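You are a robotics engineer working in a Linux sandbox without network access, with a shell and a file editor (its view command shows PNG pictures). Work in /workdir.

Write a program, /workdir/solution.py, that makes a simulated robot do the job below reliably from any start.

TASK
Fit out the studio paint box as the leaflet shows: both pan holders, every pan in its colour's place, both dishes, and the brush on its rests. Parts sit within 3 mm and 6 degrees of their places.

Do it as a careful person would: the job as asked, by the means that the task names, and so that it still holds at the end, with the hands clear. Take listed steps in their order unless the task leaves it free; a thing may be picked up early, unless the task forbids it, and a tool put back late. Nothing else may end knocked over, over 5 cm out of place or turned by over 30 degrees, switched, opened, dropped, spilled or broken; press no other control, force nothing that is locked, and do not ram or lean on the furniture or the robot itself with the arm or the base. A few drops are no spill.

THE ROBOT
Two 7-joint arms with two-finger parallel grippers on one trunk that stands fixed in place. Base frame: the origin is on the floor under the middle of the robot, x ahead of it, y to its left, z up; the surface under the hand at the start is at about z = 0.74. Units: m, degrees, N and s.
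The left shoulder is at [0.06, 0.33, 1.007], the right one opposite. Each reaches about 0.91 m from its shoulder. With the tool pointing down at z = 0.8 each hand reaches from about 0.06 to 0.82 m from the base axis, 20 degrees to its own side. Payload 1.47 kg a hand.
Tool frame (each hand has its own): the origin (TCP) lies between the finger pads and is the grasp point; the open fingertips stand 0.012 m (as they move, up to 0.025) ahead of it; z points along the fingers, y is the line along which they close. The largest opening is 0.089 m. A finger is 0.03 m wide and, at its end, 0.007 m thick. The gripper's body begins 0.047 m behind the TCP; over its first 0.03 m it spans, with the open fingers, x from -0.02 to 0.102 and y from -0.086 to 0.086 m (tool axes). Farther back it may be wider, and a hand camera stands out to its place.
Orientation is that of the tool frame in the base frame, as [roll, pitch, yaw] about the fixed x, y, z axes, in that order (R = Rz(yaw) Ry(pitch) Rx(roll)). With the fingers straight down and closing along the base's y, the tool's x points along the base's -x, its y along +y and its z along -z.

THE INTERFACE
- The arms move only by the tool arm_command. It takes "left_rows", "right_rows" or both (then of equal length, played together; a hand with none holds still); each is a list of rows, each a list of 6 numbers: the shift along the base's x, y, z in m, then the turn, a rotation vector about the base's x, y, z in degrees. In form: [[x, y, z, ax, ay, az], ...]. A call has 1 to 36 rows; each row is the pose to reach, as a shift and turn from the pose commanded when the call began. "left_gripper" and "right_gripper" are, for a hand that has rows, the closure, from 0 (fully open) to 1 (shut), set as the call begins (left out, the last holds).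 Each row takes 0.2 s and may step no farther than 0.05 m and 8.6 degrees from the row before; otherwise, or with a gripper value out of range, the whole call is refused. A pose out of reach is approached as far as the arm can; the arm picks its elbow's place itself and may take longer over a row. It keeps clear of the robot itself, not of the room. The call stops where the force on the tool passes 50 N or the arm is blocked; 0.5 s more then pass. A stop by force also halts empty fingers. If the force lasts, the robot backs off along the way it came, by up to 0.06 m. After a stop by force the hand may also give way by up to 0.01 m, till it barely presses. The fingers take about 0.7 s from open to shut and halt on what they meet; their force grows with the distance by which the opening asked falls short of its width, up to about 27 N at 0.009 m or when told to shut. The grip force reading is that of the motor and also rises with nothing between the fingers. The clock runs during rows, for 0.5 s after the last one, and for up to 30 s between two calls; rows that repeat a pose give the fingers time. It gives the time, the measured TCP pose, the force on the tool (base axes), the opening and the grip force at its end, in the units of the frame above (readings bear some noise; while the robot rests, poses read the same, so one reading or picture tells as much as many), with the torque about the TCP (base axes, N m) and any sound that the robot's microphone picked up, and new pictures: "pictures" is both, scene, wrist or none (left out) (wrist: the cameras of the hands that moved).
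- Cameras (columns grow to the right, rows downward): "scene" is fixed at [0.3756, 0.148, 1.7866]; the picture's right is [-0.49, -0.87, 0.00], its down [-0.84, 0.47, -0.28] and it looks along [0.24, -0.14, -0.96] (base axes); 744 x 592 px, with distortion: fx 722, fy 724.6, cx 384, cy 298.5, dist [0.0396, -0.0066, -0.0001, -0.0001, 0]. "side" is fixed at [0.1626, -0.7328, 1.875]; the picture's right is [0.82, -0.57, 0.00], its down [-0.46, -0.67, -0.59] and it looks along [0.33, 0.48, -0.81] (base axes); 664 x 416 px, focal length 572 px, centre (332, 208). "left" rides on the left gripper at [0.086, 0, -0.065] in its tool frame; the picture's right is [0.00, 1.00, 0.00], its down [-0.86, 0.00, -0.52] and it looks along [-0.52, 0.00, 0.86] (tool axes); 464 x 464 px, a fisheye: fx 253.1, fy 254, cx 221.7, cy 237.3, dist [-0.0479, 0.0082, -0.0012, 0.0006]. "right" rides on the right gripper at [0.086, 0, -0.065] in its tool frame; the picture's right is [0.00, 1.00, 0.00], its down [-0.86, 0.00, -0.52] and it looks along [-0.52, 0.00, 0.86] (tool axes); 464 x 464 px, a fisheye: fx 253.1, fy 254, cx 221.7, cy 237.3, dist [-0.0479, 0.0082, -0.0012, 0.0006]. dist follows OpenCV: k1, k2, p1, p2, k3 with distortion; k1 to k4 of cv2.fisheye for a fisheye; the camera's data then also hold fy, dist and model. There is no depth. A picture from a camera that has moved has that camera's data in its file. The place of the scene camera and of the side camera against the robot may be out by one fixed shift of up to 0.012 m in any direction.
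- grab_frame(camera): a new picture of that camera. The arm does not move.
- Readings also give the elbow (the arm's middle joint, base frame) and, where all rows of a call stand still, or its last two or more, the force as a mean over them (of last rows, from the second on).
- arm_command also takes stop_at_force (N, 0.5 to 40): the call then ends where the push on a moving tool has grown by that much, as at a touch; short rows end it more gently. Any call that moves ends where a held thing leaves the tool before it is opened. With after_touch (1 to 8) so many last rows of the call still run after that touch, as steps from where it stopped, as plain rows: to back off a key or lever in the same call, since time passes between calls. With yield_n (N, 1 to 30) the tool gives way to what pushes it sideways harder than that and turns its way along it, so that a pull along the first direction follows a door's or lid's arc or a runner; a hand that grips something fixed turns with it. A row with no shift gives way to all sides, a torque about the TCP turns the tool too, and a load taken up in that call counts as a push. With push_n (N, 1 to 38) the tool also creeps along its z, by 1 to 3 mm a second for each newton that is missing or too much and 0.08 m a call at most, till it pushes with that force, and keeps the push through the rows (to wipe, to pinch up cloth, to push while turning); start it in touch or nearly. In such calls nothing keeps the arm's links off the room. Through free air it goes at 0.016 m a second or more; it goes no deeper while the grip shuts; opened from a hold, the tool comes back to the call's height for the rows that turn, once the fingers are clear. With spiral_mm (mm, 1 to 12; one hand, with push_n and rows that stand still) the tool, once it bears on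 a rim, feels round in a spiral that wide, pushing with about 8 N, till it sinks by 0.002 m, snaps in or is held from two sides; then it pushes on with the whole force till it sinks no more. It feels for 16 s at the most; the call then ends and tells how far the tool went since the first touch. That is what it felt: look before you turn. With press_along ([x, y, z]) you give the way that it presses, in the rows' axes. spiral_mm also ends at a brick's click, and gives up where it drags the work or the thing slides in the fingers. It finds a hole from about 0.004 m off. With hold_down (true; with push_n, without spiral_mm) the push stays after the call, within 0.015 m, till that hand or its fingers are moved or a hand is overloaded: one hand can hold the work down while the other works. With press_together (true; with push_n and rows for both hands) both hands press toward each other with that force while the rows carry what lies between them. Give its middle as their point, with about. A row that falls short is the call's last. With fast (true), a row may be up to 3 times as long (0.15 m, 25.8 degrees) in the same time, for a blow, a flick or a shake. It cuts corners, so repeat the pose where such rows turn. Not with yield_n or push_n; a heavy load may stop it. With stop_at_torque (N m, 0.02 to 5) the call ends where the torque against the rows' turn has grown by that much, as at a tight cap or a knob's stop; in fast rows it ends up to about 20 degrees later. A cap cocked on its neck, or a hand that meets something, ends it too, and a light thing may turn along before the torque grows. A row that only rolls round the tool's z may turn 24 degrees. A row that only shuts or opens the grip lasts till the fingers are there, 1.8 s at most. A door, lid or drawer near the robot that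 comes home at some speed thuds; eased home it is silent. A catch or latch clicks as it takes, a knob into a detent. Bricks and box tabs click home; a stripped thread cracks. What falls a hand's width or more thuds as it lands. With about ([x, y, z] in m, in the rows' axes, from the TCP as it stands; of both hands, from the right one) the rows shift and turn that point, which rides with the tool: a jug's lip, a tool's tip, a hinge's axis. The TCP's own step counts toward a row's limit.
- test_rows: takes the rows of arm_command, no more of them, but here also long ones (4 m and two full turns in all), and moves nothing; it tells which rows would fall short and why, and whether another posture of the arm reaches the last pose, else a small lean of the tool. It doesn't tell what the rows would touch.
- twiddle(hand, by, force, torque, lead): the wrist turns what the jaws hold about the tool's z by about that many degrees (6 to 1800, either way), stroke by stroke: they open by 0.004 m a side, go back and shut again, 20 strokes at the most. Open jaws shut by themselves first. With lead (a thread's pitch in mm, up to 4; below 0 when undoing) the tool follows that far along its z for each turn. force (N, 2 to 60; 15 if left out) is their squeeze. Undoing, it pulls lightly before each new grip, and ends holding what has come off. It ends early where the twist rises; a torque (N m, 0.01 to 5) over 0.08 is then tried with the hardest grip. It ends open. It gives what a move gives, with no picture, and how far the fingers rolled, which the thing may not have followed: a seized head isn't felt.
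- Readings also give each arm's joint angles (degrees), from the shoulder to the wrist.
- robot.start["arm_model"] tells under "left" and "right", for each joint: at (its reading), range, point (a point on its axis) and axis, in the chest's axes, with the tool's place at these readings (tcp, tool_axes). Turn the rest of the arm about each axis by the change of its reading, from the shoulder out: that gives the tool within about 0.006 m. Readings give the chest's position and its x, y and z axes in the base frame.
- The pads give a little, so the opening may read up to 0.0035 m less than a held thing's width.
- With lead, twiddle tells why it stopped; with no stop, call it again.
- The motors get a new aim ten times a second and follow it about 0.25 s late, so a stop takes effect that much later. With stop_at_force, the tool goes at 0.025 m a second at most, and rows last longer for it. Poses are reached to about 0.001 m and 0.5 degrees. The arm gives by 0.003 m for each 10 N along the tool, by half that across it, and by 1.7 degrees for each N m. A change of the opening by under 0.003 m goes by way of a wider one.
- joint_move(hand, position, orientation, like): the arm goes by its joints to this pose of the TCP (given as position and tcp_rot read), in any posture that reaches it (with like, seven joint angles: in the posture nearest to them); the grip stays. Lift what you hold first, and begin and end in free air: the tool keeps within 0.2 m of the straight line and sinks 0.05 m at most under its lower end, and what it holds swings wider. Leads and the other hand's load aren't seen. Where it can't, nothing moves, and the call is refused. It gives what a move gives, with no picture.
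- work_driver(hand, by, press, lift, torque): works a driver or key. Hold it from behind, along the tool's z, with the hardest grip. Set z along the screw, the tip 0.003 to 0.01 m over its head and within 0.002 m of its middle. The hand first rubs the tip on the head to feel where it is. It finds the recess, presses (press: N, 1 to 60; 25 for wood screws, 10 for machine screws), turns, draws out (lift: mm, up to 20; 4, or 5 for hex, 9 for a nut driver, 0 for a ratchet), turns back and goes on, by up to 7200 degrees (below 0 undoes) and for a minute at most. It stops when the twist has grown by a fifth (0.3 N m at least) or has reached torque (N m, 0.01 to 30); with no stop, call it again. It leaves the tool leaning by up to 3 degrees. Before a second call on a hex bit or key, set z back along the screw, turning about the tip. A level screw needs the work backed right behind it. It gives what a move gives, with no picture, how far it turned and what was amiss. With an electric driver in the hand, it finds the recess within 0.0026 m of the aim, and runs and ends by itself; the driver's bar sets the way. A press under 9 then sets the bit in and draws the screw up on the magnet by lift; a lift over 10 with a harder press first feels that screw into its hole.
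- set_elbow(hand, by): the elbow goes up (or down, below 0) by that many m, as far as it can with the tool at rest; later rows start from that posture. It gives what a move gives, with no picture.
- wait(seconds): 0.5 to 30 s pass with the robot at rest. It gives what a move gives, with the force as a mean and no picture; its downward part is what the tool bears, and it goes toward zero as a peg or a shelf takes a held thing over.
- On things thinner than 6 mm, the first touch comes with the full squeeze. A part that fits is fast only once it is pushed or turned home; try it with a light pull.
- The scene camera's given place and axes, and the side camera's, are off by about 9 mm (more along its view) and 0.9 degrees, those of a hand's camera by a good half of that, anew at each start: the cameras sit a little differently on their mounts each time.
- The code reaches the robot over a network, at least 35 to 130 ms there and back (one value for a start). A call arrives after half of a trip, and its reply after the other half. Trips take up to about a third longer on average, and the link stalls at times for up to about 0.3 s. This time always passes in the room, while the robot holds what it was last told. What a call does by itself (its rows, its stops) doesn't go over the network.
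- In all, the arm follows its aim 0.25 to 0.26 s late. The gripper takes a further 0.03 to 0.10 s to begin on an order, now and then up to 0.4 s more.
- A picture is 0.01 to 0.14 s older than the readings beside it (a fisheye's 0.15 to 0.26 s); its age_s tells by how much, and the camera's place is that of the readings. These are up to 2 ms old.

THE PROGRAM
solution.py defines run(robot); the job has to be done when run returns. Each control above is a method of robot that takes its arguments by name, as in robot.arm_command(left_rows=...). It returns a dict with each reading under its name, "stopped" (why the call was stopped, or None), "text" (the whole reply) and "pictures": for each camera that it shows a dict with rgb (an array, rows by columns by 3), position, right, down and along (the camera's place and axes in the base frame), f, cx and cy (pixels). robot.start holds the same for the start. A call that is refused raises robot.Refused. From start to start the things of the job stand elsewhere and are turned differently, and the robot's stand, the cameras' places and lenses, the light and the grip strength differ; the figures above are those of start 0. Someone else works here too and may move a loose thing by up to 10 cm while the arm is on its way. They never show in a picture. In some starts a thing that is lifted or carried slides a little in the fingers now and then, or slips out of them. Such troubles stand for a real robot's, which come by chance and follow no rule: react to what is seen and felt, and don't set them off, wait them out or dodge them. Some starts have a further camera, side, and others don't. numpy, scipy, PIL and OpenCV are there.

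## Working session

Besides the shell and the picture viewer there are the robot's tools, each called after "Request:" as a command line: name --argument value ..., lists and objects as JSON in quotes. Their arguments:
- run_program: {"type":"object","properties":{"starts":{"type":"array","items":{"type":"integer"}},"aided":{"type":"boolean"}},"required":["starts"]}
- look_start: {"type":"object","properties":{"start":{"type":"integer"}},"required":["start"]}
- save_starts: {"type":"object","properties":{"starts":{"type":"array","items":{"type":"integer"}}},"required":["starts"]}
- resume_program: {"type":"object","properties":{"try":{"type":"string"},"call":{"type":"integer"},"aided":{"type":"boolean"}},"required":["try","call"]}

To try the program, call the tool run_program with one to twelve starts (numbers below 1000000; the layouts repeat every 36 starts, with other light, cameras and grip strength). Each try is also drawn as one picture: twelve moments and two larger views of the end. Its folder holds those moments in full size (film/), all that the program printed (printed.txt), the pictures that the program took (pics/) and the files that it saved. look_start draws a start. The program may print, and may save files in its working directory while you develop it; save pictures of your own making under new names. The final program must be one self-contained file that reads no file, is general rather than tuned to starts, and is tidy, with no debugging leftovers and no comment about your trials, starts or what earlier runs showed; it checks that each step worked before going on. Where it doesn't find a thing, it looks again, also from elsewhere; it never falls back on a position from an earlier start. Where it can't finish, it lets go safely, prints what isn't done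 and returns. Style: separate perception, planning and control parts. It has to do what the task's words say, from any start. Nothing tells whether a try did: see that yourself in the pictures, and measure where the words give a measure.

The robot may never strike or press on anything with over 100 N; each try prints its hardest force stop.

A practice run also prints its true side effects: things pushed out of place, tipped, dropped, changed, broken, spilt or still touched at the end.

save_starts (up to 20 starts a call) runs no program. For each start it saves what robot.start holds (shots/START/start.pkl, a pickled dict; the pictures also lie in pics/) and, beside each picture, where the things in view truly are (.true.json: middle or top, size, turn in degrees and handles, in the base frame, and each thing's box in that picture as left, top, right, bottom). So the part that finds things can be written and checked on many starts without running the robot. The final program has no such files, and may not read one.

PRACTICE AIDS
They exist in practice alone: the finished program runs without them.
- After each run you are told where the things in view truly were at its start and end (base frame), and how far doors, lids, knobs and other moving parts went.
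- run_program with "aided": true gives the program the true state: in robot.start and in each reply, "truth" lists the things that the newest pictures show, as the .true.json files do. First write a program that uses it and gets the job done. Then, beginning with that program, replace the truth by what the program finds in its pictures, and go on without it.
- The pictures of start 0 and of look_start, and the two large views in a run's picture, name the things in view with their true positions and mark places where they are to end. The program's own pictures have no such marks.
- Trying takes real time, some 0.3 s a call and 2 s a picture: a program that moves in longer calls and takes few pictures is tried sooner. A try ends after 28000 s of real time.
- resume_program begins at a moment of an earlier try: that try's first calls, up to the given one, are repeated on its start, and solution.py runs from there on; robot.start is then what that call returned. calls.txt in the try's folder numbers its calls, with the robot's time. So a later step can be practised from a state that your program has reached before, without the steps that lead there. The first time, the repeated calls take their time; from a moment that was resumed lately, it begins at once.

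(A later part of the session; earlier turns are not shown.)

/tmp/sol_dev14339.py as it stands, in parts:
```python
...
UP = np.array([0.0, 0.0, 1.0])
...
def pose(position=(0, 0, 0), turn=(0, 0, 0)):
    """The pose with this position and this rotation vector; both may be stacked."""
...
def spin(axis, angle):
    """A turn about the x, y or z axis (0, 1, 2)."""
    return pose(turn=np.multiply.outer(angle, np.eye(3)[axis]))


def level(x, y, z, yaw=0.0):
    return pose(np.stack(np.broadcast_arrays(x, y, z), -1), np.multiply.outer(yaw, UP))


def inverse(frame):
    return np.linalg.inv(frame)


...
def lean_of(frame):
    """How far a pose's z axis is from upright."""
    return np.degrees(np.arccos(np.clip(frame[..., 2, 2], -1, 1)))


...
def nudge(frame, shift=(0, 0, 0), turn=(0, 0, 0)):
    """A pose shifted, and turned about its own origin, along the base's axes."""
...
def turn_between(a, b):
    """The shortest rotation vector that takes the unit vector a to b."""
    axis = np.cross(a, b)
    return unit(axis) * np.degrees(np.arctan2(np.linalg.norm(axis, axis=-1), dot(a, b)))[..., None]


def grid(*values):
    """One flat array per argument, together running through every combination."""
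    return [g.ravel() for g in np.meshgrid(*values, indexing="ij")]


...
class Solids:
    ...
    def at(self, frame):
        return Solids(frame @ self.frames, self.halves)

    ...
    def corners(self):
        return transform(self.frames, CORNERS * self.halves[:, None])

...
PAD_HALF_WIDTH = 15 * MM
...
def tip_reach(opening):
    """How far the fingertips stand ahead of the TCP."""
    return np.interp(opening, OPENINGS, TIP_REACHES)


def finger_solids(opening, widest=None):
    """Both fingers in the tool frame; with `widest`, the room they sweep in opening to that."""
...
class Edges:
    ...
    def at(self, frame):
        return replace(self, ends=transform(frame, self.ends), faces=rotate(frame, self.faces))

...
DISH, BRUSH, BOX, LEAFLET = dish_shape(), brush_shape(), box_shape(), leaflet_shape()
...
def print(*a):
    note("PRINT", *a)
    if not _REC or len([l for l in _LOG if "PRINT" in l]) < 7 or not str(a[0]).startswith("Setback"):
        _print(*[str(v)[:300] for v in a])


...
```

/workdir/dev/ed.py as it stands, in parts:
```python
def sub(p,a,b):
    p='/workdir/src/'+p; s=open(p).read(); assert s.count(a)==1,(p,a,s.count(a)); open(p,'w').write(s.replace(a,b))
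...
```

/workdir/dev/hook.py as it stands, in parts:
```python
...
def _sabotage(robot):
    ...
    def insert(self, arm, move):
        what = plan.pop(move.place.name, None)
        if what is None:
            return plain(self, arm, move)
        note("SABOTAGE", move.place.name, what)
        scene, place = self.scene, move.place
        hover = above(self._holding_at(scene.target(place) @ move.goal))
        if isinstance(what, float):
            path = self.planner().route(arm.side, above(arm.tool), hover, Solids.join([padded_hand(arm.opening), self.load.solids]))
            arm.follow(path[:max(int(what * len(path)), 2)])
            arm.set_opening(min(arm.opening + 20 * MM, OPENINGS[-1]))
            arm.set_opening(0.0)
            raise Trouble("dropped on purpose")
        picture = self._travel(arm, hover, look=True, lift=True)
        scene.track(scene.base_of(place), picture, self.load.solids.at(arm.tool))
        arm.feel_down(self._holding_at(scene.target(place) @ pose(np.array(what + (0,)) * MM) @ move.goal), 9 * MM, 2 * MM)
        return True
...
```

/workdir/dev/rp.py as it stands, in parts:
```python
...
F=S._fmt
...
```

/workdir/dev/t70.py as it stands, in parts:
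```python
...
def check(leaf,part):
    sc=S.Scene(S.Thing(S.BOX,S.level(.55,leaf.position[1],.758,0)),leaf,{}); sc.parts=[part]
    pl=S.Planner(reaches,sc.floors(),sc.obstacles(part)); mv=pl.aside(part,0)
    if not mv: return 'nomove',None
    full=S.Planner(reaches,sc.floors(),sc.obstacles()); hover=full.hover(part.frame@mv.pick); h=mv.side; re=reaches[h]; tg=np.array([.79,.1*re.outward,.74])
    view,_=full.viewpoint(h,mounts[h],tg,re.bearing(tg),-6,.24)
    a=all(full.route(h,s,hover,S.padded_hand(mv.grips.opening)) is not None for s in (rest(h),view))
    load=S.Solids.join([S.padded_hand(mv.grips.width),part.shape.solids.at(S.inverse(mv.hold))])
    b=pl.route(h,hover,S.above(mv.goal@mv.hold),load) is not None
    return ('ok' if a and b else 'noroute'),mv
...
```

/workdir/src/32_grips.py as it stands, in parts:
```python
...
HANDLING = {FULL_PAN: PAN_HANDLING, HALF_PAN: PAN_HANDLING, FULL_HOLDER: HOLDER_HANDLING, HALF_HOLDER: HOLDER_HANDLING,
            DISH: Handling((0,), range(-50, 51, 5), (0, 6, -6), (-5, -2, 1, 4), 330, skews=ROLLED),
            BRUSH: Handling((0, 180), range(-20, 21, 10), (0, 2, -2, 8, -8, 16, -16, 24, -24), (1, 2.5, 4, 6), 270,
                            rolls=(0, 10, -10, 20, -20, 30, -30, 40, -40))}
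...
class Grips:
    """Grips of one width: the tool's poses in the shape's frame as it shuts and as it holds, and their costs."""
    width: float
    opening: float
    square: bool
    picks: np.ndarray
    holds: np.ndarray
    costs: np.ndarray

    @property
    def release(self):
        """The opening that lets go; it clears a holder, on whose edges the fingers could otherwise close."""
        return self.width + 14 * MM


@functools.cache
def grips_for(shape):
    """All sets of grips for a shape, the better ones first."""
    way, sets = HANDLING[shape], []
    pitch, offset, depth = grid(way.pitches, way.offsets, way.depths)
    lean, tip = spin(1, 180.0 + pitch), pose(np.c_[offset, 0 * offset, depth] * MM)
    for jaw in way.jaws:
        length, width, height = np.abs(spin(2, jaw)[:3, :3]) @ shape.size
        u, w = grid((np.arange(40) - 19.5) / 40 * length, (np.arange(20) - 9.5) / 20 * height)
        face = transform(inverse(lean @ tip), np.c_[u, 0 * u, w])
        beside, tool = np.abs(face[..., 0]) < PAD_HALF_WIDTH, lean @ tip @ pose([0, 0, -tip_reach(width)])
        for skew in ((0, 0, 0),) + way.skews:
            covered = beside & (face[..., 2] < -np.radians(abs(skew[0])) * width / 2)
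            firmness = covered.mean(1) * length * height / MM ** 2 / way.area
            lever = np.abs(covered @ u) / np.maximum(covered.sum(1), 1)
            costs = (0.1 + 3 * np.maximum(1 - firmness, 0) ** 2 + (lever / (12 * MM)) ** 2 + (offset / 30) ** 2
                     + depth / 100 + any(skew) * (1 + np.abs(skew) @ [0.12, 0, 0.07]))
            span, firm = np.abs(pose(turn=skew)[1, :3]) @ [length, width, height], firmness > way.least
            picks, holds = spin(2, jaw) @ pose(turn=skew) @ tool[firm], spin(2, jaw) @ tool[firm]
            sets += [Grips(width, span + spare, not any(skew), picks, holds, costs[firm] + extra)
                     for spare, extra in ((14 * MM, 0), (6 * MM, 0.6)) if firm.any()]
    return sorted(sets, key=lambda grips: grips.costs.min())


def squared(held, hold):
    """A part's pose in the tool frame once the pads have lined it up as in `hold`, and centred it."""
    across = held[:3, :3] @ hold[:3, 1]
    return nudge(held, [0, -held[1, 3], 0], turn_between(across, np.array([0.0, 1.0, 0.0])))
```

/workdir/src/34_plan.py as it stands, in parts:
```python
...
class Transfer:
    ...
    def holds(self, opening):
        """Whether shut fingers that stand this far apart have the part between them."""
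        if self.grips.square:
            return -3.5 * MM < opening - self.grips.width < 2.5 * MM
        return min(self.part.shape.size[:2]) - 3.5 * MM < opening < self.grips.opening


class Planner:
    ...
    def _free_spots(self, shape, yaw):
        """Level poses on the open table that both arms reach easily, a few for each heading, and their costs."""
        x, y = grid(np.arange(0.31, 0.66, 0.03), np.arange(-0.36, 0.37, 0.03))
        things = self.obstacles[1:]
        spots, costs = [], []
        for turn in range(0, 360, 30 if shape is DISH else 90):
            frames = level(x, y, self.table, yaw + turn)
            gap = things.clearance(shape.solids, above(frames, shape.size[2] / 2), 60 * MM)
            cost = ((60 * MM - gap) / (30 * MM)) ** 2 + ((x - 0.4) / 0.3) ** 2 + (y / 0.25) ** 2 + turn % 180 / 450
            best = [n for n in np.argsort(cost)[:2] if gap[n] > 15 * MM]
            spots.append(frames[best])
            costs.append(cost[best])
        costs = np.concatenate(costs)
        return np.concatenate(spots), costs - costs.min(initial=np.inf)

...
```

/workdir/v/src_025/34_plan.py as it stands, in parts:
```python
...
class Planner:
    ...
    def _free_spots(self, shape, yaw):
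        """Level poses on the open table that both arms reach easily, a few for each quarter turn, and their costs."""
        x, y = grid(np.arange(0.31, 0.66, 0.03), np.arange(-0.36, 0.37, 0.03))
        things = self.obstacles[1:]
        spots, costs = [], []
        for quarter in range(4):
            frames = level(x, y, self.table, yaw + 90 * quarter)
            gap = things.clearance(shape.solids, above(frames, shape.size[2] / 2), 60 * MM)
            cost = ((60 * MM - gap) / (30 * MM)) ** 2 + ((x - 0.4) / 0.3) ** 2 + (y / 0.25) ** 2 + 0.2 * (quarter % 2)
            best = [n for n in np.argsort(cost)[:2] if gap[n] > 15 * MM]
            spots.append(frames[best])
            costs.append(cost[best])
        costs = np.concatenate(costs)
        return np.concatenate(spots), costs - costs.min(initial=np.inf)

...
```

```bash
cd /workdir && cp -r src v/src_slant && cp v/src_025/50_job.py src/50_job.py && cp v/src_025/34_plan.py src/34_plan.py && cd dev && python - <<'E'
from ed import *
sub('34_plan.py','''"""Level poses on the open table that both arms reach easily, a few for each quarter turn, and their costs."""''','''"""Level poses on the open table that both arms reach easily, a few for each heading, and their costs."""''')
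sub('34_plan.py','''        for quarter in range(4):
            frames = level(x, y, self.table, yaw + 90 * quarter)''','''        for turn in range(0, 360, 30 if shape is DISH else 90):
            frames = level(x, y, self.table, yaw + turn)''')
sub('34_plan.py','''+ 0.2 * (quarter % 2)''','''+ turn % 180 / 450''')
E
cd /workdir; sed -i 's/look=True, lift=True/look=True, lift=HOVER/' dev/hook.py; sed -i 's/hover=full.hover(part.frame@mv.pick)/hover=S.above(part.frame@mv.pick)/; /^if "flat"/d' dev/t70.py; cat dev/ed.py; diff -r src v/src_025; grep -n "dish" runs/025_start103/log.txt | cut -c1-200 | head -40; ls runs/025_start103/pics | tail -30
```

```text
def sub(p,a,b):
    p='/workdir/src/'+p; s=open(p).read(); assert s.count(a)==1,(p,a,s.count(a)); open(p,'w').write(s.replace(a,b))
def between(p,a,b,new):
    p='/workdir/src/'+p; s=open(p).read(); assert s.count(a)==1,(p,a,s.count(a)); i=s.index(a); j=s.index(b,i+1) if b else len(s); open(p,'w').write(s[:i]+new+s[j:])
diff -r src/32_grips.py v/src_025/32_grips.py
26,27c26,27
< ROLLED = tuple((roll, 0, 0) for roll in (4, -4, 8, -8, 12, -12))
< HOLDER_HANDLING = Handling((0,), range(1), range(-24, 25, 8), (-0.7, 0, 1, 2.5, 4), 140, least=0.6, skews=ROLLED)
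---
> HOLDER_HANDLING = Handling((0,), range(1), range(-24, 25, 8), (-0.7, 0, 1, 2.5, 4), 140, least=0.6,
>                            skews=tuple((roll, 0, 0) for roll in (4, -4, 8, -8, 12, -12)))
29c29
<             DISH: Handling((0,), range(-50, 51, 5), (0, 6, -6), (-5, -2, 1, 4), 330, skews=ROLLED),
---
>             DISH: Handling((0,), range(-30, 31, 10), range(1), (-5, -2, 1), 330),
36c36
<     yaw, roll = grid(np.arange(0, 360, max(shape.period, 6)), HANDLING[shape].rolls)
---
>     yaw, roll = grid(np.arange(0, 360, max(shape.period, 15)), HANDLING[shape].rolls)
diff -r src/34_plan.py v/src_025/34_plan.py
114c114
<         """Level poses on the open table that both arms reach easily, a few for each heading, and their costs."""
---
>         """Level poses on the open table that both arms reach easily, a few for each quarter turn, and their costs."""
118,119c118,119
<         for turn in range(0, 360, 30 if shape is DISH else 90):
<             frames = level(x, y, self.table, yaw + turn)
---
>         for quarter in range(4):
>             frames = level(x, y, self.table, yaw + 90 * quarter)
121c121
<             cost = ((60 * MM - gap) / (30 * MM)) ** 2 + ((x - 0.4) / 0.3) ** 2 + (y / 0.25) ** 2 + turn % 180 / 450
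---
>             cost = ((60 * MM - gap) / (30 * MM)) ** 2 + ((x - 0.4) / 0.3) ** 2 + (y / 0.25) ** 2 + 0.2 * (quarter % 2)
Only in v/src_025: 99_plans.txt
44:   dish 2 <dish 551.3,-221.6,759.8 y-6 l0 q0.72>
45:   dish 1 <dish 860.9,-298.4,751.1 y-12 l0 q0.67>
121:   dish 1 <dish 860.8,-298.1,751.3 y1 l0 q0.67>
122:   dish 2 <dish 551.3,-221.8,759.7 y-12 l0 q0.66>
281:247 again <dish 860.8,-298.1,751.3 y1 l0 q0.67> <dish 854.0,-288.9,759.6 y-5 l0 q0.04>
282:250 again <dish 551.3,-221.8,759.7 y-12 l0 q0.66> <dish 551.2,-221.8,759.4 y-4 l0 q0.75>
283:250 carry right <dish 551.2,-221.8,759.4 y-4 l0 q0.75> -> dish 2 w54/68 lean0 cost0.11 tip[-0. -0. -1.]
284:253 track dish [0.1 -0.5 0.0|0.0 0.0 -0.7] 0.65
289:260 confirm dish 2 True 1 [0.5 0.9 0.0|0.0 0.0 0.1] 0.90
298:271 PRINT Setback: no way was found to fill dish 1.
332:319 confirm dish 2 True 5 [0.7 0.7 0.0|0.0 0.0 -0.8] 0.83
335:   dish 1 <dish 917.3,-251.5,750.7 y-9 l0 q0.51>
344:321 again <dish 917.3,-251.5,750.7 y-9 l0 q0.51> <dish 918.0,-252.3,751.9 y-12 l0 q0.81>
345:321 PRINT Setback: no way was found to fill dish 1.
379:369 confirm dish 2 True 5 [0.5 0.7 0.0|0.0 0.0 -1.0] 0.84
382:   dish 1 <dish 917.3,-251.6,751.1 y-14 l0 q0.50>
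391:371 again <dish 917.3,-251.6,751.1 y-14 l0 q0.50> <dish 917.5,-252.0,751.0 y-2 l0 q0.81>
392:371 PRINT Setback: no way was found to fill dish 1.
426:420 confirm dish 2 True 5 [0.5 0.7 0.0|0.0 0.0 -1.1] 0.84
429:   dish 1 <dish 917.3,-251.5,751.0 y-1 l0 q0.50>
438:422 again <dish 917.3,-251.5,751.0 y-1 l0 q0.50> <dish 918.0,-252.4,752.1 y0 l0 q0.82>
439:422 PRINT Setback: no way was found to fill dish 1.
473:471 confirm dish 2 True 5 [0.5 0.7 0.0|0.0 0.0 -1.0] 0.89
476:   dish 1 <dish 917.4,-251.5,751.1 y-9 l0 q0.49>
535:484 proud dish 0.29 0.03 [0.1 -0.1 -0.1|-0.8 -0.6 -0.5]
536:484 confirm dish 2 True 5 [0.2 0.7 0.0|0.0 0.0 -1.2] 0.84
539:485 PRINT Not done: dish 1.
523_left.json
523_left.png
524_left.json
524_left.png
525_left.json
525_left.png
526_left.json
526_left.png
527_left.json
527_left.png
528_left.json
528_left.png
529_left.json
529_left.png
530_left.json
530_left.png
531_left.json
531_left.png
533_right.json
533_right.png
534_right.json
534_right.png
535_right.json
535_right.png
536_right.json
536_right.png
537_right.json
537_right.png
538_right.json
538_right.png
```

```bash
cd /workdir && ls runs/025_start103/pics | sed -n 1,400p | tr '\n' ' ' | cut -c1-1500; cat dev/t62.py; python dev/t62.py 025_start103 0.918 -0.252 0.751 318 323
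```

```text
000_left.json 000_left.png 000_right.json 000_right.png 000_scene.json 000_scene.png 000_side.json 000_side.png 004_left.json 004_left.png 005_left.json 005_left.png 006_left.json 006_left.png 008_left.json 008_left.png 009_left.json 009_left.png 010_left.json 010_left.png 012_left.json 012_left.png 013_left.json 013_left.png 014_left.json 014_left.png 017_right.json 017_right.png 018_right.json 018_right.png 020_right.json 020_right.png 021_right.json 021_right.png 022_right.json 022_right.png 024_right.json 024_right.png 025_right.json 025_right.png 026_right.json 026_right.png 028_right.json 028_right.png 029_right.json 029_right.png 030_right.json 030_right.png 032_right.json 032_right.png 033_right.json 033_right.png 035_right.json 035_right.png 036_right.json 036_right.png 040_left.json 040_left.png 041_left.json 041_left.png 043_left.json 043_left.png 044_left.json 044_left.png 046_left.json 046_left.png 047_left.json 047_left.png 048_left.json 048_left.png 050_left.json 050_left.png 051_left.json 051_left.png 053_left.json 053_left.png 057_left.json 057_left.png 063_left.json 063_left.png 065_left.json 065_left.png 066_left.json 066_left.png 067_left.json 067_left.png 069_left.json 069_left.png 070_left.json 070_left.png 072_left.json 072_left.png 073_left.json 073_left.png 077_left.json 077_left.png 082_left.json 082_left.png 083_left.json 083_left.png 084_left.json 084_left.png 085_left.json 085_left.png 087_left.json 087_left.png 088_left.json 088_left.png 089_left
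# wrist pictures of a final-build run that show a point best:  t62 RUN x y z first last
import sys,glob,json,cv2,numpy as np
d='/workdir/runs/'+sys.argv[1]; c=np.array([float(v) for v in sys.argv[2:5]])/1000; a,b=int(sys.argv[5]),int(sys.argv[6]); L=[]
for f in sorted(glob.glob(d+'/pics/*.json')):
    n=int(f.split('/')[-1].split('_')[0]); j=json.load(open(f))
    if a<=n<=b and j.get('model')=='fisheye':
        v=c-j['position']; ang=np.degrees(np.arccos(v@j['along']/np.linalg.norm(v)))
        if ang<45: L.append((np.linalg.norm(v),f))
ims=[]
for r,f in sorted(L)[:6]:
    im=cv2.imread(f[:-4]+'png'); cv2.putText(im,f.split('/')[-1],(4,14),0,.5,(0,0,255),1); ims.append(im)
while len(ims)%3: ims.append(0*ims[0])
cv2.imwrite('/workdir/v/m.png',np.vstack([np.hstack(ims[i:i+3]) for i in range(0,len(ims),3)]))
```

View /workdir/v/m.png

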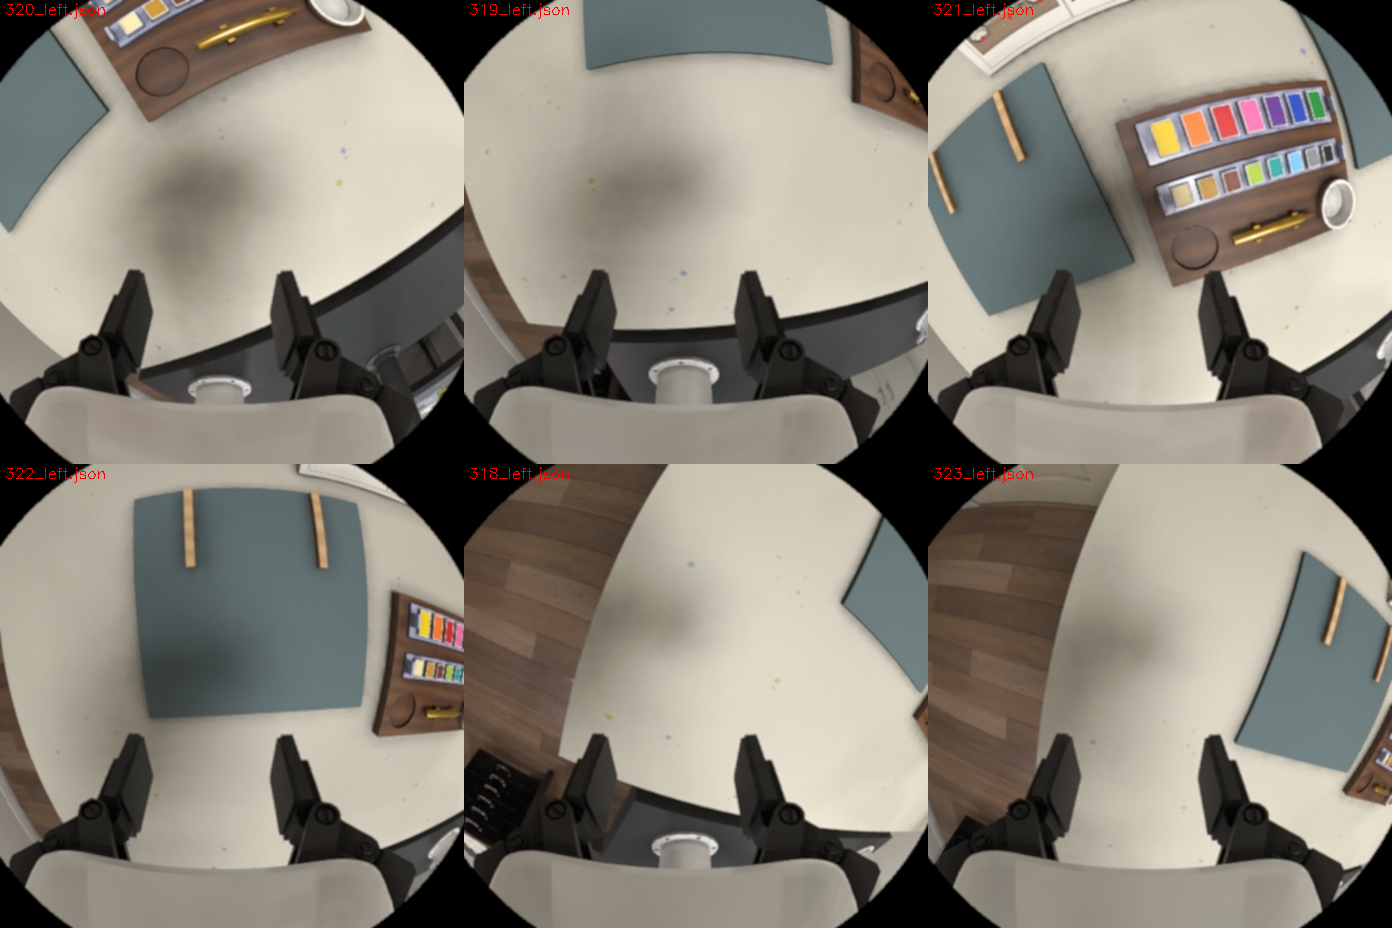

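```bash
cd /workdir && python dev/t62.py 025_start103 0.918 -0.252 0.751 300 420; python - <<'E'
import cv2
a=cv2.imread('/workdir/v/m.png'); cv2.imwrite('/workdir/v/a.png',a)
E
python dev/t62.py 025_start103 0.551 -0.222 0.76 240 285; python - <<'E'
import cv2,numpy as np
a=cv2.imread('/workdir/v/a.png'); b=cv2.imread('/workdir/v/m.png'); cv2.imwrite('/workdir/v/a.png',np.vstack([a[:464],b[:464]]))
E
```

```text
(no output)
```

View /workdir/v/a.png

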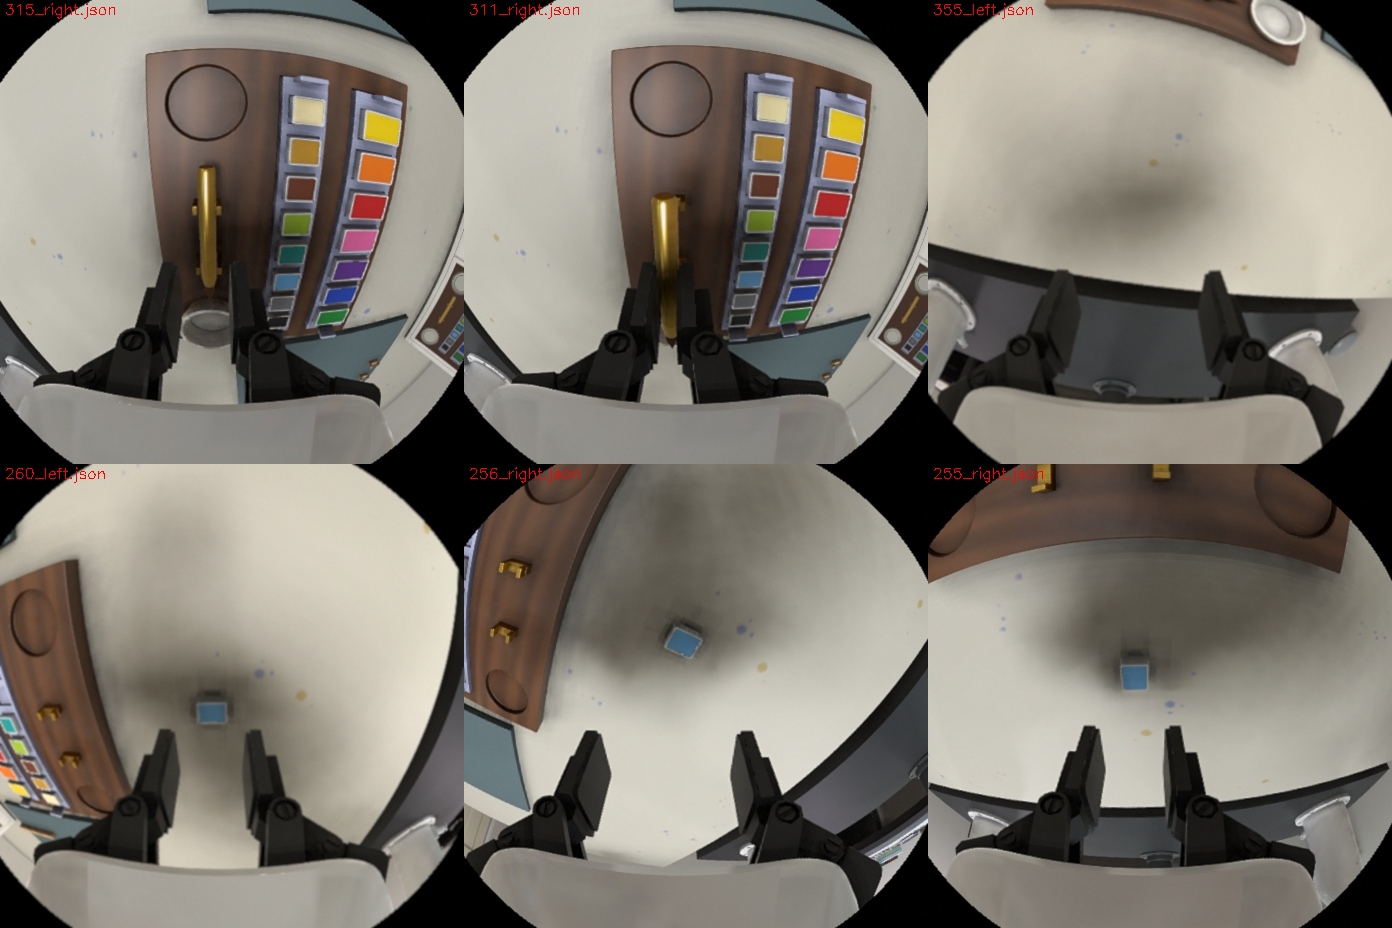

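```bash
cd /workdir && python dev/t62.py 025_start103 918 -252 751 300 420; cp v/m.png v/a.png; python dev/t62.py 025_start103 551 -222 760 280 310; python - <<'E'
import cv2,numpy as np
a=cv2.imread('/workdir/v/a.png'); b=cv2.imread('/workdir/v/m.png'); cv2.imwrite('/workdir/v/a.png',np.vstack([a[:464],b[:464]]))
E
```

```text
(no output)
```

View /workdir/v/a.png

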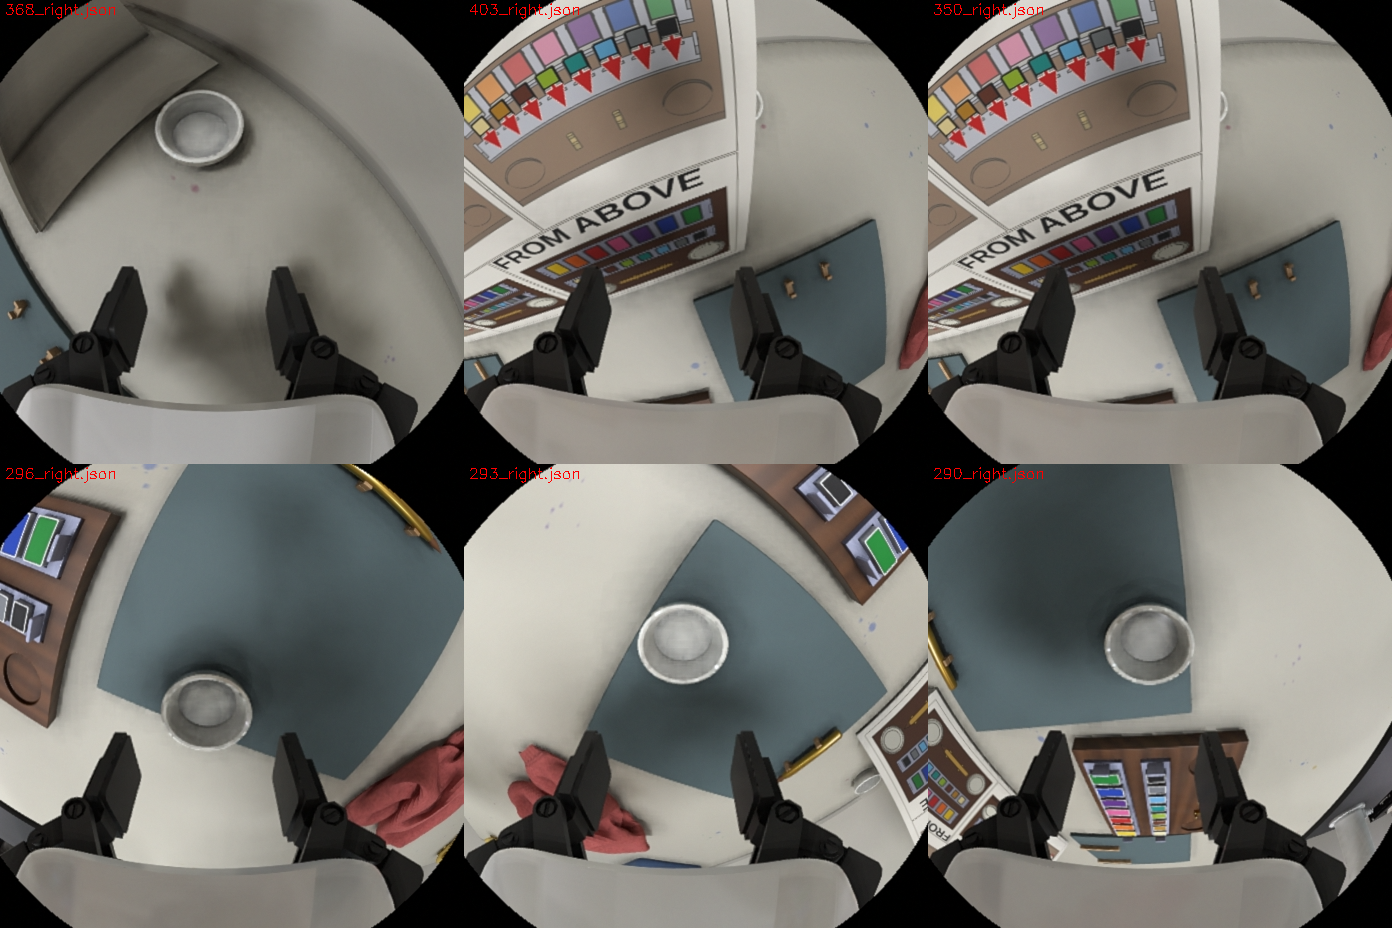

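```bash
cd /workdir/dev && python - <<'E'
from ed import *
sub('32_grips.py','''    """Grips of one width: the tool's poses in the shape's frame as it shuts and as it holds, and their costs."""
    width: float
    opening: float
    square: bool
''','''    """Grips of one width: the tool's poses in the shape's frame as it shuts and as it holds, and their costs.

    The fingers come down `opening` apart; shut on the part, their reading lies within `readings`.
    """
    width: float
    opening: float
    readings: tuple
    square: bool
''')
sub('32_grips.py','''@functools.cache
def grips_for(shape):
    """All sets of grips for a shape, the better ones first."""
    way, sets = HANDLING[shape], []
''','''def rim_grips():
    """Where there is no room round a dish, its sloping wall can be pinched with a corner of the fingertips."""
    width, (side, pitch) = 5 * MM, grid([1, -1], [-50, -45, -40, -35, 35, 40, 45, 50])
    corner = pose([0, 0, tip_reach(width)]) @ pose(np.outer(np.sign(pitch), [PAD_HALF_WIDTH, 0, 0]))
    wall = pose(np.outer(side, [0, 21.5, 0]) * MM - 1 * MM * UP) @ spin(0, -15 * side)
    tools = wall @ spin(1, 180.0 + pitch) @ inverse(corner)
    return Grips(width, width + 14 * MM, (1 * MM, 10 * MM), False, tools, tools, np.full(len(tools), 2.5))


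@functools.cache
def grips_for(shape):
    """All sets of grips for a shape, the better ones first."""
    way, sets = HANDLING[shape], [rim_grips()] if shape is DISH else []
''')
sub('32_grips.py','''            sets += [Grips(width, span + spare, not any(skew), picks, holds, costs[firm] + extra)
''','''            least, most = (min(shape.size[:2]), span + 6 * MM) if any(skew) else (width, width + 2.5 * MM)
            sets += [Grips(width, span + spare, (least - 3.5 * MM, most), not any(skew), picks, holds,
                           costs[firm] + extra)
''')
sub('32_grips.py','''    """A part's pose in the tool frame once the pads have lined it up as in `hold`, and centred it."""
    across = held[:3, :3] @ hold[:3, 1]
    return nudge(held, [0, -held[1, 3], 0], turn_between(across, np.array([0.0, 1.0, 0.0])))''','''    """A part's pose in the tool frame once the pads have lined it up and pushed it across, as in `hold`."""
    across, push = held[:3, :3] @ hold[:3, 1], inverse(hold)[1, 3] - held[1, 3]
    return nudge(held, [0, push, 0], turn_between(across, np.array([0.0, 1.0, 0.0])))''')
sub('34_plan.py','''        if self.grips.square:
            return -3.5 * MM < opening - self.grips.width < 2.5 * MM
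        return min(self.part.shape.size[:2]) - 3.5 * MM < opening < self.grips.opening
''','''        least, most = self.grips.readings
        return least < opening < most
''')
E
cd /workdir; sh dev/build.sh; cd dev; python - <<'E'
from bench import *
MM=S.MM
g=S.rim_grips()
for t in g.picks:
    c=S.finger_solids(g.opening)[[0,4]].at(t).corners()
    low=[k[k[:,2].argmin()] for k in c]
    print(F(t),np.round(np.array(low)/MM,1).tolist(), round(180-S.lean_of(t)))
for sh in (S.FULL_PAN,S.DISH,S.BRUSH,S.FULL_HOLDER):
    print(sh.name,max(np.abs(S.inverse(g.holds)[:,1,3]).max() for g in S.grips_for(sh) if g.width>6*MM))
E
grep -h " held " /workdir/runs/02[0-5]_*/log.txt | awk '{print int($NF)}' | sort -n | uniq -c; time python t70.py dish v
```

```text
[-28.6 22.6 3.2|-7.9 129.1 -17.0] [[-18.7, 31.4, -27.9], [-18.7, 6.3, -21.2]] 52
[-28.1 23.3 5.6|-7.3 134.1 -17.6] [[-20.7, 31.8, -26.3], [-20.7, 6.7, -19.5]] 47
[-27.4 23.9 8.0|-6.7 139.0 -18.3] [[-22.5, 32.3, -24.5], [-22.5, 7.2, -17.7]] 42
[-26.5 24.5 10.2|-6.0 143.9 -19.0] [[-24.1, 32.8, -22.5], [-24.1, 7.7, -15.8]] 38
[26.5 24.5 10.2|-6.0 -143.9 19.0] [[24.1, 32.8, -22.5], [24.1, 7.7, -15.8]] 38
[27.4 23.9 8.0|-6.7 -139.0 18.3] [[22.5, 32.3, -24.5], [22.5, 7.2, -17.7]] 42
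[28.1 23.3 5.6|-7.3 -134.1 17.6] [[20.7, 31.8, -26.3], [20.7, 6.7, -19.5]] 47
[28.6 22.6 3.2|-7.9 -129.1 17.0] [[18.7, 31.4, -27.9], [18.7, 6.3, -21.2]] 52
[-28.6 -22.6 3.2|7.9 129.1 17.0] [[-18.7, -6.3, -21.2], [-18.7, -31.4, -27.9]] 52
[-28.1 -23.3 5.6|7.3 134.1 17.6] [[-20.7, -6.7, -19.5], [-20.7, -31.8, -26.3]] 47
[-27.4 -23.9 8.0|6.7 139.0 18.3] [[-22.5, -7.2, -17.7], [-22.5, -32.3, -24.5]] 42
[-26.5 -24.5 10.2|6.0 143.9 19.0] [[-24.1, -7.7, -15.8], [-24.1, -32.8, -22.5]] 38
[26.5 -24.5 10.2|6.0 -143.9 -19.0] [[24.1, -7.7, -15.8], [24.1, -32.8, -22.5]] 38
[27.4 -23.9 8.0|6.7 -139.0 -18.3] [[22.5, -7.2, -17.7], [22.5, -32.3, -24.5]] 42
[28.1 -23.3 5.6|7.3 -134.1 -17.6] [[20.7, -6.7, -19.5], [20.7, -31.8, -26.3]] 47
[28.6 -22.6 3.2|7.9 -129.1 -17.0] [[18.7, -6.3, -21.2], [18.7, -31.4, -27.9]] 52
full pan 1.4633492124344363e-33
dish 0.0
brush 6.531859190515847e-34
full pan holder 0.0
     24 0
     25 9
     34 10
     23 15
     32 16
    180 18
    323 19
      4 20
      2 23
      2 24
     47 26
     26 27
      1 28
    131 29
    246 30
      2 31
     27 37
     36 38
     36 52
     95 53
64 hard of 7934 moves
26 <dish 889.4,-463.3,751.0 y128 l0 q0.90> leaf [780. -50.] gap 50 far 878 ok ['right <dish 889.4,-463.3,751.0 y128 l0 q0.90> -> aside[340.0 0.0 752.2|0.0 0.0 138.0', 'w54/68 lean35 cost3.34 tip[-6. -0. -1.]'] 0s
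5 <dish 904.0,-309.9,751.0 y111 l0 q0.90> leaf [780.  -9.] gap 50 far 882 ok ['right <dish 904.0,-309.9,751.0 y111 l0 q0.90> -> aside[340.0 0.0 752.2|0.0 0.0 108.0', 'w54/68 lean35 cost3.66 tip[ 0. -0. -1.]'] 0s
1 <dish 904.4,-312.2,751.0 y175 l0 q0.90> leaf [780.  51.] gap 50 far 882 ok ['right <dish 904.4,-312.2,751.0 y175 l0 q0.90> -> aside[340.0 0.0 752.2|0.0 0.0 174.0', 'w54/68 lean35 cost3.68 tip[ 0. -0. -1.]'] 0s
2 <dish 904.8,-358.9,751.0 y132 l0 q0.90> leaf [ 780. -104.] gap 16 far 883 nomove  1s
23 <dish 905.8,-366.7,751.0 y97 l0 q0.90> leaf [ 780. -100.] gap 28 far 884 ok ['right <dish 905.8,-366.7,751.0 y97 l0 q0.90> -> aside[340.0 0.0 752.2|0.0 0.0 30.0', 'w54/63 lean50 cost14.64 tip[-6.  0.  5.]'] 1s
26 <dish 907.0,-330.3,751.0 y126 l0 q0.90> leaf [780. -50.] gap 42 far 885 noroute ['right <dish 907.0,-330.3,751.0 y126 l0 q0.90> -> aside[340.0 0.0 752.2|0.0 0.0 126.0', 'w54/68 lean35 cost3.95 tip[ 0. -0. -1.]'] 1s
16 <dish 903.8,-420.4,751.0 y138 l0 q0.90> leaf [ 830. -100.] gap 50 far 886 ok ['right <dish 903.8,-420.4,751.0 y138 l0 q0.90> -> aside[340.0 0.0 752.2|0.0 0.0 144.0', 'w54/68 lean35 cost4.00 tip[-0.  0.  2.]'] 0s
1 <dish 912.7,-342.9,751.0 y49 l0 q0.90> leaf [780.  51.] gap 44 far 890 ok ['right <dish 912.7,-342.9,751.0 y49 l0 q0.90> -> aside[340.0 0.0 752.2|0.0 0.0 48.0', 'w54/68 lean35 cost4.67 tip[ 0. -0.  5.]'] 1s
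16 <dish 900.5,-475.3,751.0 y44 l0 q0.90> leaf [ 830. -100.] gap 50 far 890 ok ['right <dish 900.5,-475.3,751.0 y44 l0 q0.90> -> aside[340.0 0.0 752.2|0.0 0.0 54.0', 'w54/68 lean35 cost4.69 tip[ 0. -0.  5.]'] 1s
23 <dish 906.2,-441.3,751.0 y97 l0 q0.90> leaf [ 780. -100.] gap 50 far 891 ok ['right <dish 906.2,-441.3,751.0 y97 l0 q0.90> -> aside[340.0 0.0 752.2|0.0 0.0 102.0', 'w54/68 lean35 cost4.80 tip[ 0. -0.  5.]'] 1s
2 <dish 914.4,-379.7,751.0 y57 l0 q0.90> leaf [ 780. -104.] gap 37 far 893 noroute ['right <dish 914.4,-379.7,751.0 y57 l0 q0.90> -> aside[340.0 0.0 754.0|0.0 0.0 54.0', 'w54/68 lean40 cost5.91 tip[-6. -0. -1.]'] 1s
31 <dish 917.8,-339.0,751.0 y7 l0 q0.90> leaf [780.  -0.] gap 39 far 895 ok ['right <dish 917.8,-339.0,751.0 y7 l0 q0.90> -> aside[340.0 0.0 752.2|0.0 0.0 6.0', 'w54/68 lean35 cost5.27 tip[ 6. -0.  5.]'] 1s
26 <dish 910.4,-447.3,751.0 y33 l0 q0.90> leaf [780. -50.] gap 47 far 896 ok ['right <dish 910.4,-447.3,751.0 y33 l0 q0.90> -> aside[340.0 0.0 752.2|0.0 0.0 42.0', 'w54/68 lean35 cost5.52 tip[ 6. -0.  5.]'] 1s
5 <dish 916.0,-264.4,751.0 y52 l0 q0.90> leaf [780.  -9.] gap 17 far 896 nomove  1s
31 <dish 915.2,-252.3,751.0 y143 l0 q0.90> leaf [780.  -0.] gap 14 far 896 nomove  1s
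23 <dish 921.2,-395.5,751.0 y102 l0 q0.90> leaf [ 780. -100.] gap 36 far 901 ok ['right <dish 921.2,-395.5,751.0 y102 l0 q0.90> -> aside[340.0 0.0 754.0|0.0 0.0 108.0', 'w54/68 lean40 cost6.85 tip[ 0. -0.  5.]'] 1s
1 <dish 927.7,-318.6,751.0 y8 l0 q0.90> leaf [780.  51.] gap 29 far 905 ok ['right <dish 927.7,-318.6,751.0 y8 l0 q0.90> -> aside[340.0 0.0 754.0|0.0 0.0 6.0', 'w54/68 lean40 cost7.73 tip[ 6. -0.  5.]'] 1s
16 <dish 928.1,-406.4,751.0 y138 l0 q0.90> leaf [ 830. -100.] gap 50 far 908 ok ['right <dish 928.1,-406.4,751.0 y138 l0 q0.90> -> aside[340.0 0.0 754.0|0.0 0.0 144.0', 'w54/68 lean40 cost8.89 tip[ 6. -0.  5.]'] 1s
26 <dish 931.4,-369.1,751.0 y65 l0 q0.90> leaf [780. -50.] gap 26 far 909 ok ['right <dish 931.4,-369.1,751.0 y65 l0 q0.90> -> aside[340.0 0.0 754.0|0.0 0.0 66.0', 'w54/68 lean40 cost9.44 tip[ 6. -0.  5.]'] 1s
23 <dish 928.0,-421.6,751.0 y58 l0 q0.90> leaf [ 780. -100.] gap 30 far 909 ok ['right <dish 928.0,-421.6,751.0 y58 l0 q0.90> -> aside[340.0 0.0 754.0|0.0 0.0 66.0', 'w54/68 lean40 cost9.79 tip[ 6. -0.  5.]'] 1s
16 <dish 925.1,-461.3,751.0 y138 l0 q0.90> leaf [ 830. -100.] gap 50 far 912 ok ['right <dish 925.1,-461.3,751.0 y138 l0 q0.90> -> aside[340.0 0.0 754.0|0.0 0.0 144.0', 'w54/68 lean40 cost11.23 tip[ 6. -0.  5.]'] 1s
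31 <dish 944.4,-300.2,751.0 y101 l0 q0.90> leaf [780.  -0.] gap 13 far 921 ok ['right <dish 944.4,-300.2,751.0 y101 l0 q0.90> -> aside[340.0 0.0 752.2|0.0 0.0 60.0', 'w54/68 lean50 cost17.71 tip[-0.  0.  5.]'] 1s
26 <dish 938.4,-438.3,751.0 y77 l0 q0.90> leaf [780. -50.] gap 19 far 921 ok ['right <dish 938.4,-438.3,751.0 y77 l0 q0.90> -> aside[340.0 0.0 752.2|0.0 0.0 66.0', 'w54/68 lean50 cost16.54 tip[-0.  0.  5.]'] 1s
26 <dish 942.1,-444.2,751.0 y101 l0 q0.90> leaf [780. -50.] gap 15 far 925 nomove  1s
16 <dish 958.4,-386.4,751.0 y164 l0 q0.90> leaf [ 830. -100.] gap 47 far 936 nomove  1s
16 <dish 960.8,-370.7,751.0 y39 l0 q0.90> leaf [ 830. -100.] gap 32 far 937 nomove  1s
{85: '22/22', 86: '5/5', 87: '5/5', 88: '4/6', 89: '5/8', 90: '5/5', 91: '1/1', 92: '2/3', 93: '0/2'}
real	0m27.096s
user	0m27.179s
sys	0m0.107s
```

```bash
cd /workdir/dev && python - <<'E'
from ed import *
sub('32_grips.py','np.outer(np.sign(pitch), [PAD_HALF_WIDTH, 0, 0])','np.outer(np.sign(pitch), [-PAD_HALF_WIDTH, 0, 0])')
E
cd /workdir; sh dev/build.sh; cd dev; python - <<'E'
from bench import *
MM=S.MM
g=S.rim_grips()
for t in g.picks[:8]:
    c=S.finger_solids(g.opening)[[0,4]].at(t).corners()
    low=[k[k[:,2].argmin()] for k in c]
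    print(F(t),np.round(np.array(low)/MM,1).tolist(), round(180-S.lean_of(t)))
E
time python t70.py dish v | cut -c1-200 | sed 's/right <dish[^>]*> -> //'
```

```text
[-9.3 28.6 25.4|-7.9 129.1 -17.0] [[0.6, 37.3, -5.7], [0.6, 12.2, 1.0]] 52
[-6.9 28.8 26.1|-7.3 134.1 -17.6] [[0.5, 37.3, -5.8], [0.5, 12.2, 0.9]] 47
[-4.4 28.9 26.6|-6.7 139.0 -18.3] [[0.5, 37.3, -5.8], [0.5, 12.2, 0.9]] 42
[-1.9 29.0 26.9|-6.0 143.9 -19.0] [[0.4, 37.3, -5.9], [0.4, 12.2, 0.9]] 38
[1.9 29.0 26.9|-6.0 -143.9 19.0] [[-0.4, 37.3, -5.9], [-0.4, 12.2, 0.9]] 38
[4.4 28.9 26.6|-6.7 -139.0 18.3] [[-0.5, 37.3, -5.8], [-0.5, 12.2, 0.9]] 42
[6.9 28.8 26.1|-7.3 -134.1 17.6] [[-0.5, 37.3, -5.8], [-0.5, 12.2, 0.9]] 47
[9.3 28.6 25.4|-7.9 -129.1 17.0] [[-0.6, 37.3, -5.7], [-0.6, 12.2, 1.0]] 52
64 hard of 7934 moves
26 <dish 889.4,-463.3,751.0 y128 l0 q0.90> leaf [780. -50.] gap 50 far 878 ok ['aside[340.0 0.0 752.2|0.0 0.0 138.0', 'w54/68 lean35 cost3.34 tip[-6. -
5 <dish 904.0,-309.9,751.0 y111 l0 q0.90> leaf [780.  -9.] gap 50 far 882 ok ['aside[340.0 0.0 752.2|0.0 0.0 108.0', 'w54/68 lean35 cost3.66 tip[ 0. -0
1 <dish 904.4,-312.2,751.0 y175 l0 q0.90> leaf [780.  51.] gap 50 far 882 ok ['aside[340.0 0.0 752.2|0.0 0.0 174.0', 'w54/68 lean35 cost3.68 tip[ 0. -0
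2 <dish 904.8,-358.9,751.0 y132 l0 q0.90> leaf [ 780. -104.] gap 16 far 883 ok ['aside[340.0 0.0 752.2|-0.0 -0.0 -132.0', 'w5/19 lean42 cost6.30 tip[-1
23 <dish 905.8,-366.7,751.0 y97 l0 q0.90> leaf [ 780. -100.] gap 28 far 884 ok ['aside[340.0 0.0 752.2|-0.0 -0.0 -168.0', 'w5/19 lean42 cost6.36 tip[-18
26 <dish 907.0,-330.3,751.0 y126 l0 q0.90> leaf [780. -50.] gap 42 far 885 noroute ['aside[340.0 0.0 752.2|0.0 0.0 126.0', 'w54/68 lean35 cost3.95 tip[
16 <dish 903.8,-420.4,751.0 y138 l0 q0.90> leaf [ 830. -100.] gap 50 far 886 ok ['aside[340.0 0.0 752.2|0.0 0.0 144.0', 'w54/68 lean35 cost4.00 tip[-0.
1 <dish 912.7,-342.9,751.0 y49 l0 q0.90> leaf [780.  51.] gap 44 far 890 ok ['aside[340.0 0.0 752.2|0.0 0.0 48.0', 'w54/68 lean35 cost4.67 tip[ 0. -0.  
16 <dish 900.5,-475.3,751.0 y44 l0 q0.90> leaf [ 830. -100.] gap 50 far 890 ok ['aside[340.0 0.0 752.2|0.0 0.0 54.0', 'w54/68 lean35 cost4.69 tip[ 0. -0
23 <dish 906.2,-441.3,751.0 y97 l0 q0.90> leaf [ 780. -100.] gap 50 far 891 ok ['aside[340.0 0.0 752.2|0.0 0.0 102.0', 'w54/68 lean35 cost4.80 tip[ 0. -
2 <dish 914.4,-379.7,751.0 y57 l0 q0.90> leaf [ 780. -104.] gap 37 far 893 ok ['aside[340.0 0.0 752.2|0.0 0.0 174.0', 'w5/19 lean38 cost5.87 tip[-17.6 -
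31 <dish 917.8,-339.0,751.0 y7 l0 q0.90> leaf [780.  -0.] gap 39 far 895 ok ['aside[340.0 0.0 752.2|0.0 0.0 6.0', 'w54/68 lean35 cost5.27 tip[ 6. -0.  5.
26 <dish 910.4,-447.3,751.0 y33 l0 q0.90> leaf [780. -50.] gap 47 far 896 ok ['aside[340.0 0.0 752.2|0.0 0.0 42.0', 'w54/68 lean35 cost5.52 tip[ 6. -0. 
5 <dish 916.0,-264.4,751.0 y52 l0 q0.90> leaf [780.  -9.] gap 17 far 896 ok ['aside[340.0 0.0 752.2|0.0 0.0 150.0', 'w5/19 lean42 cost6.93 tip[-18.  -21
31 <dish 915.2,-252.3,751.0 y143 l0 q0.90> leaf [780.  -0.] gap 14 far 896 ok ['aside[340.0 0.0 752.2|-0.0 -0.0 -132.0', 'w5/19 lean47 cost7.92 tip[-18
23 <dish 921.2,-395.5,751.0 y102 l0 q0.90> leaf [ 780. -100.] gap 36 far 901 ok ['aside[340.0 0.0 752.2|0.0 0.0 66.0', 'w5/19 lean42 cost6.36 tip[ 18. 
1 <dish 927.7,-318.6,751.0 y8 l0 q0.90> leaf [780.  51.] gap 29 far 905 ok ['aside[340.0 0.0 752.2|0.0 0.0 -24.0', 'w5/19 lean42 cost6.74 tip[-18.   21. 
16 <dish 928.1,-406.4,751.0 y138 l0 q0.90> leaf [ 830. -100.] gap 50 far 908 ok ['aside[340.0 0.0 752.2|0.0 0.0 108.0', 'w5/19 lean47 cost7.44 tip[-18.
26 <dish 931.4,-369.1,751.0 y65 l0 q0.90> leaf [780. -50.] gap 26 far 909 ok ['aside[340.0 0.0 752.2|0.0 0.0 36.0', 'w5/19 lean47 cost7.68 tip[-18.3  21
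23 <dish 928.0,-421.6,751.0 y58 l0 q0.90> leaf [ 780. -100.] gap 30 far 909 ok ['aside[340.0 0.0 752.2|0.0 0.0 30.0', 'w5/19 lean47 cost7.60 tip[-18.3  
16 <dish 925.1,-461.3,751.0 y138 l0 q0.90> leaf [ 830. -100.] gap 50 far 912 ok ['aside[340.0 0.0 752.2|0.0 0.0 114.0', 'w5/19 lean47 cost8.16 tip[-18.
31 <dish 944.4,-300.2,751.0 y101 l0 q0.90> leaf [780.  -0.] gap 13 far 921 ok ['aside[340.0 0.0 752.2|0.0 0.0 66.0', 'w5/19 lean52 cost10.98 tip[-18.5 
26 <dish 938.4,-438.3,751.0 y77 l0 q0.90> leaf [780. -50.] gap 19 far 921 ok ['aside[340.0 0.0 752.2|0.0 0.0 54.0', 'w5/19 lean52 cost10.73 tip[-18.5  2
26 <dish 942.1,-444.2,751.0 y101 l0 q0.90> leaf [780. -50.] gap 15 far 925 nomove  1s
16 <dish 958.4,-386.4,751.0 y164 l0 q0.90> leaf [ 830. -100.] gap 47 far 936 nomove  1s
16 <dish 960.8,-370.7,751.0 y39 l0 q0.90> leaf [ 830. -100.] gap 32 far 937 nomove  1s
{85: '22/22', 86: '5/5', 87: '5/5', 88: '5/6', 89: '8/8', 90: '5/5', 91: '1/1', 92: '2/3', 93: '0/2'}
real	0m28.415s
user	0m28.321s
sys	0m0.087s
```

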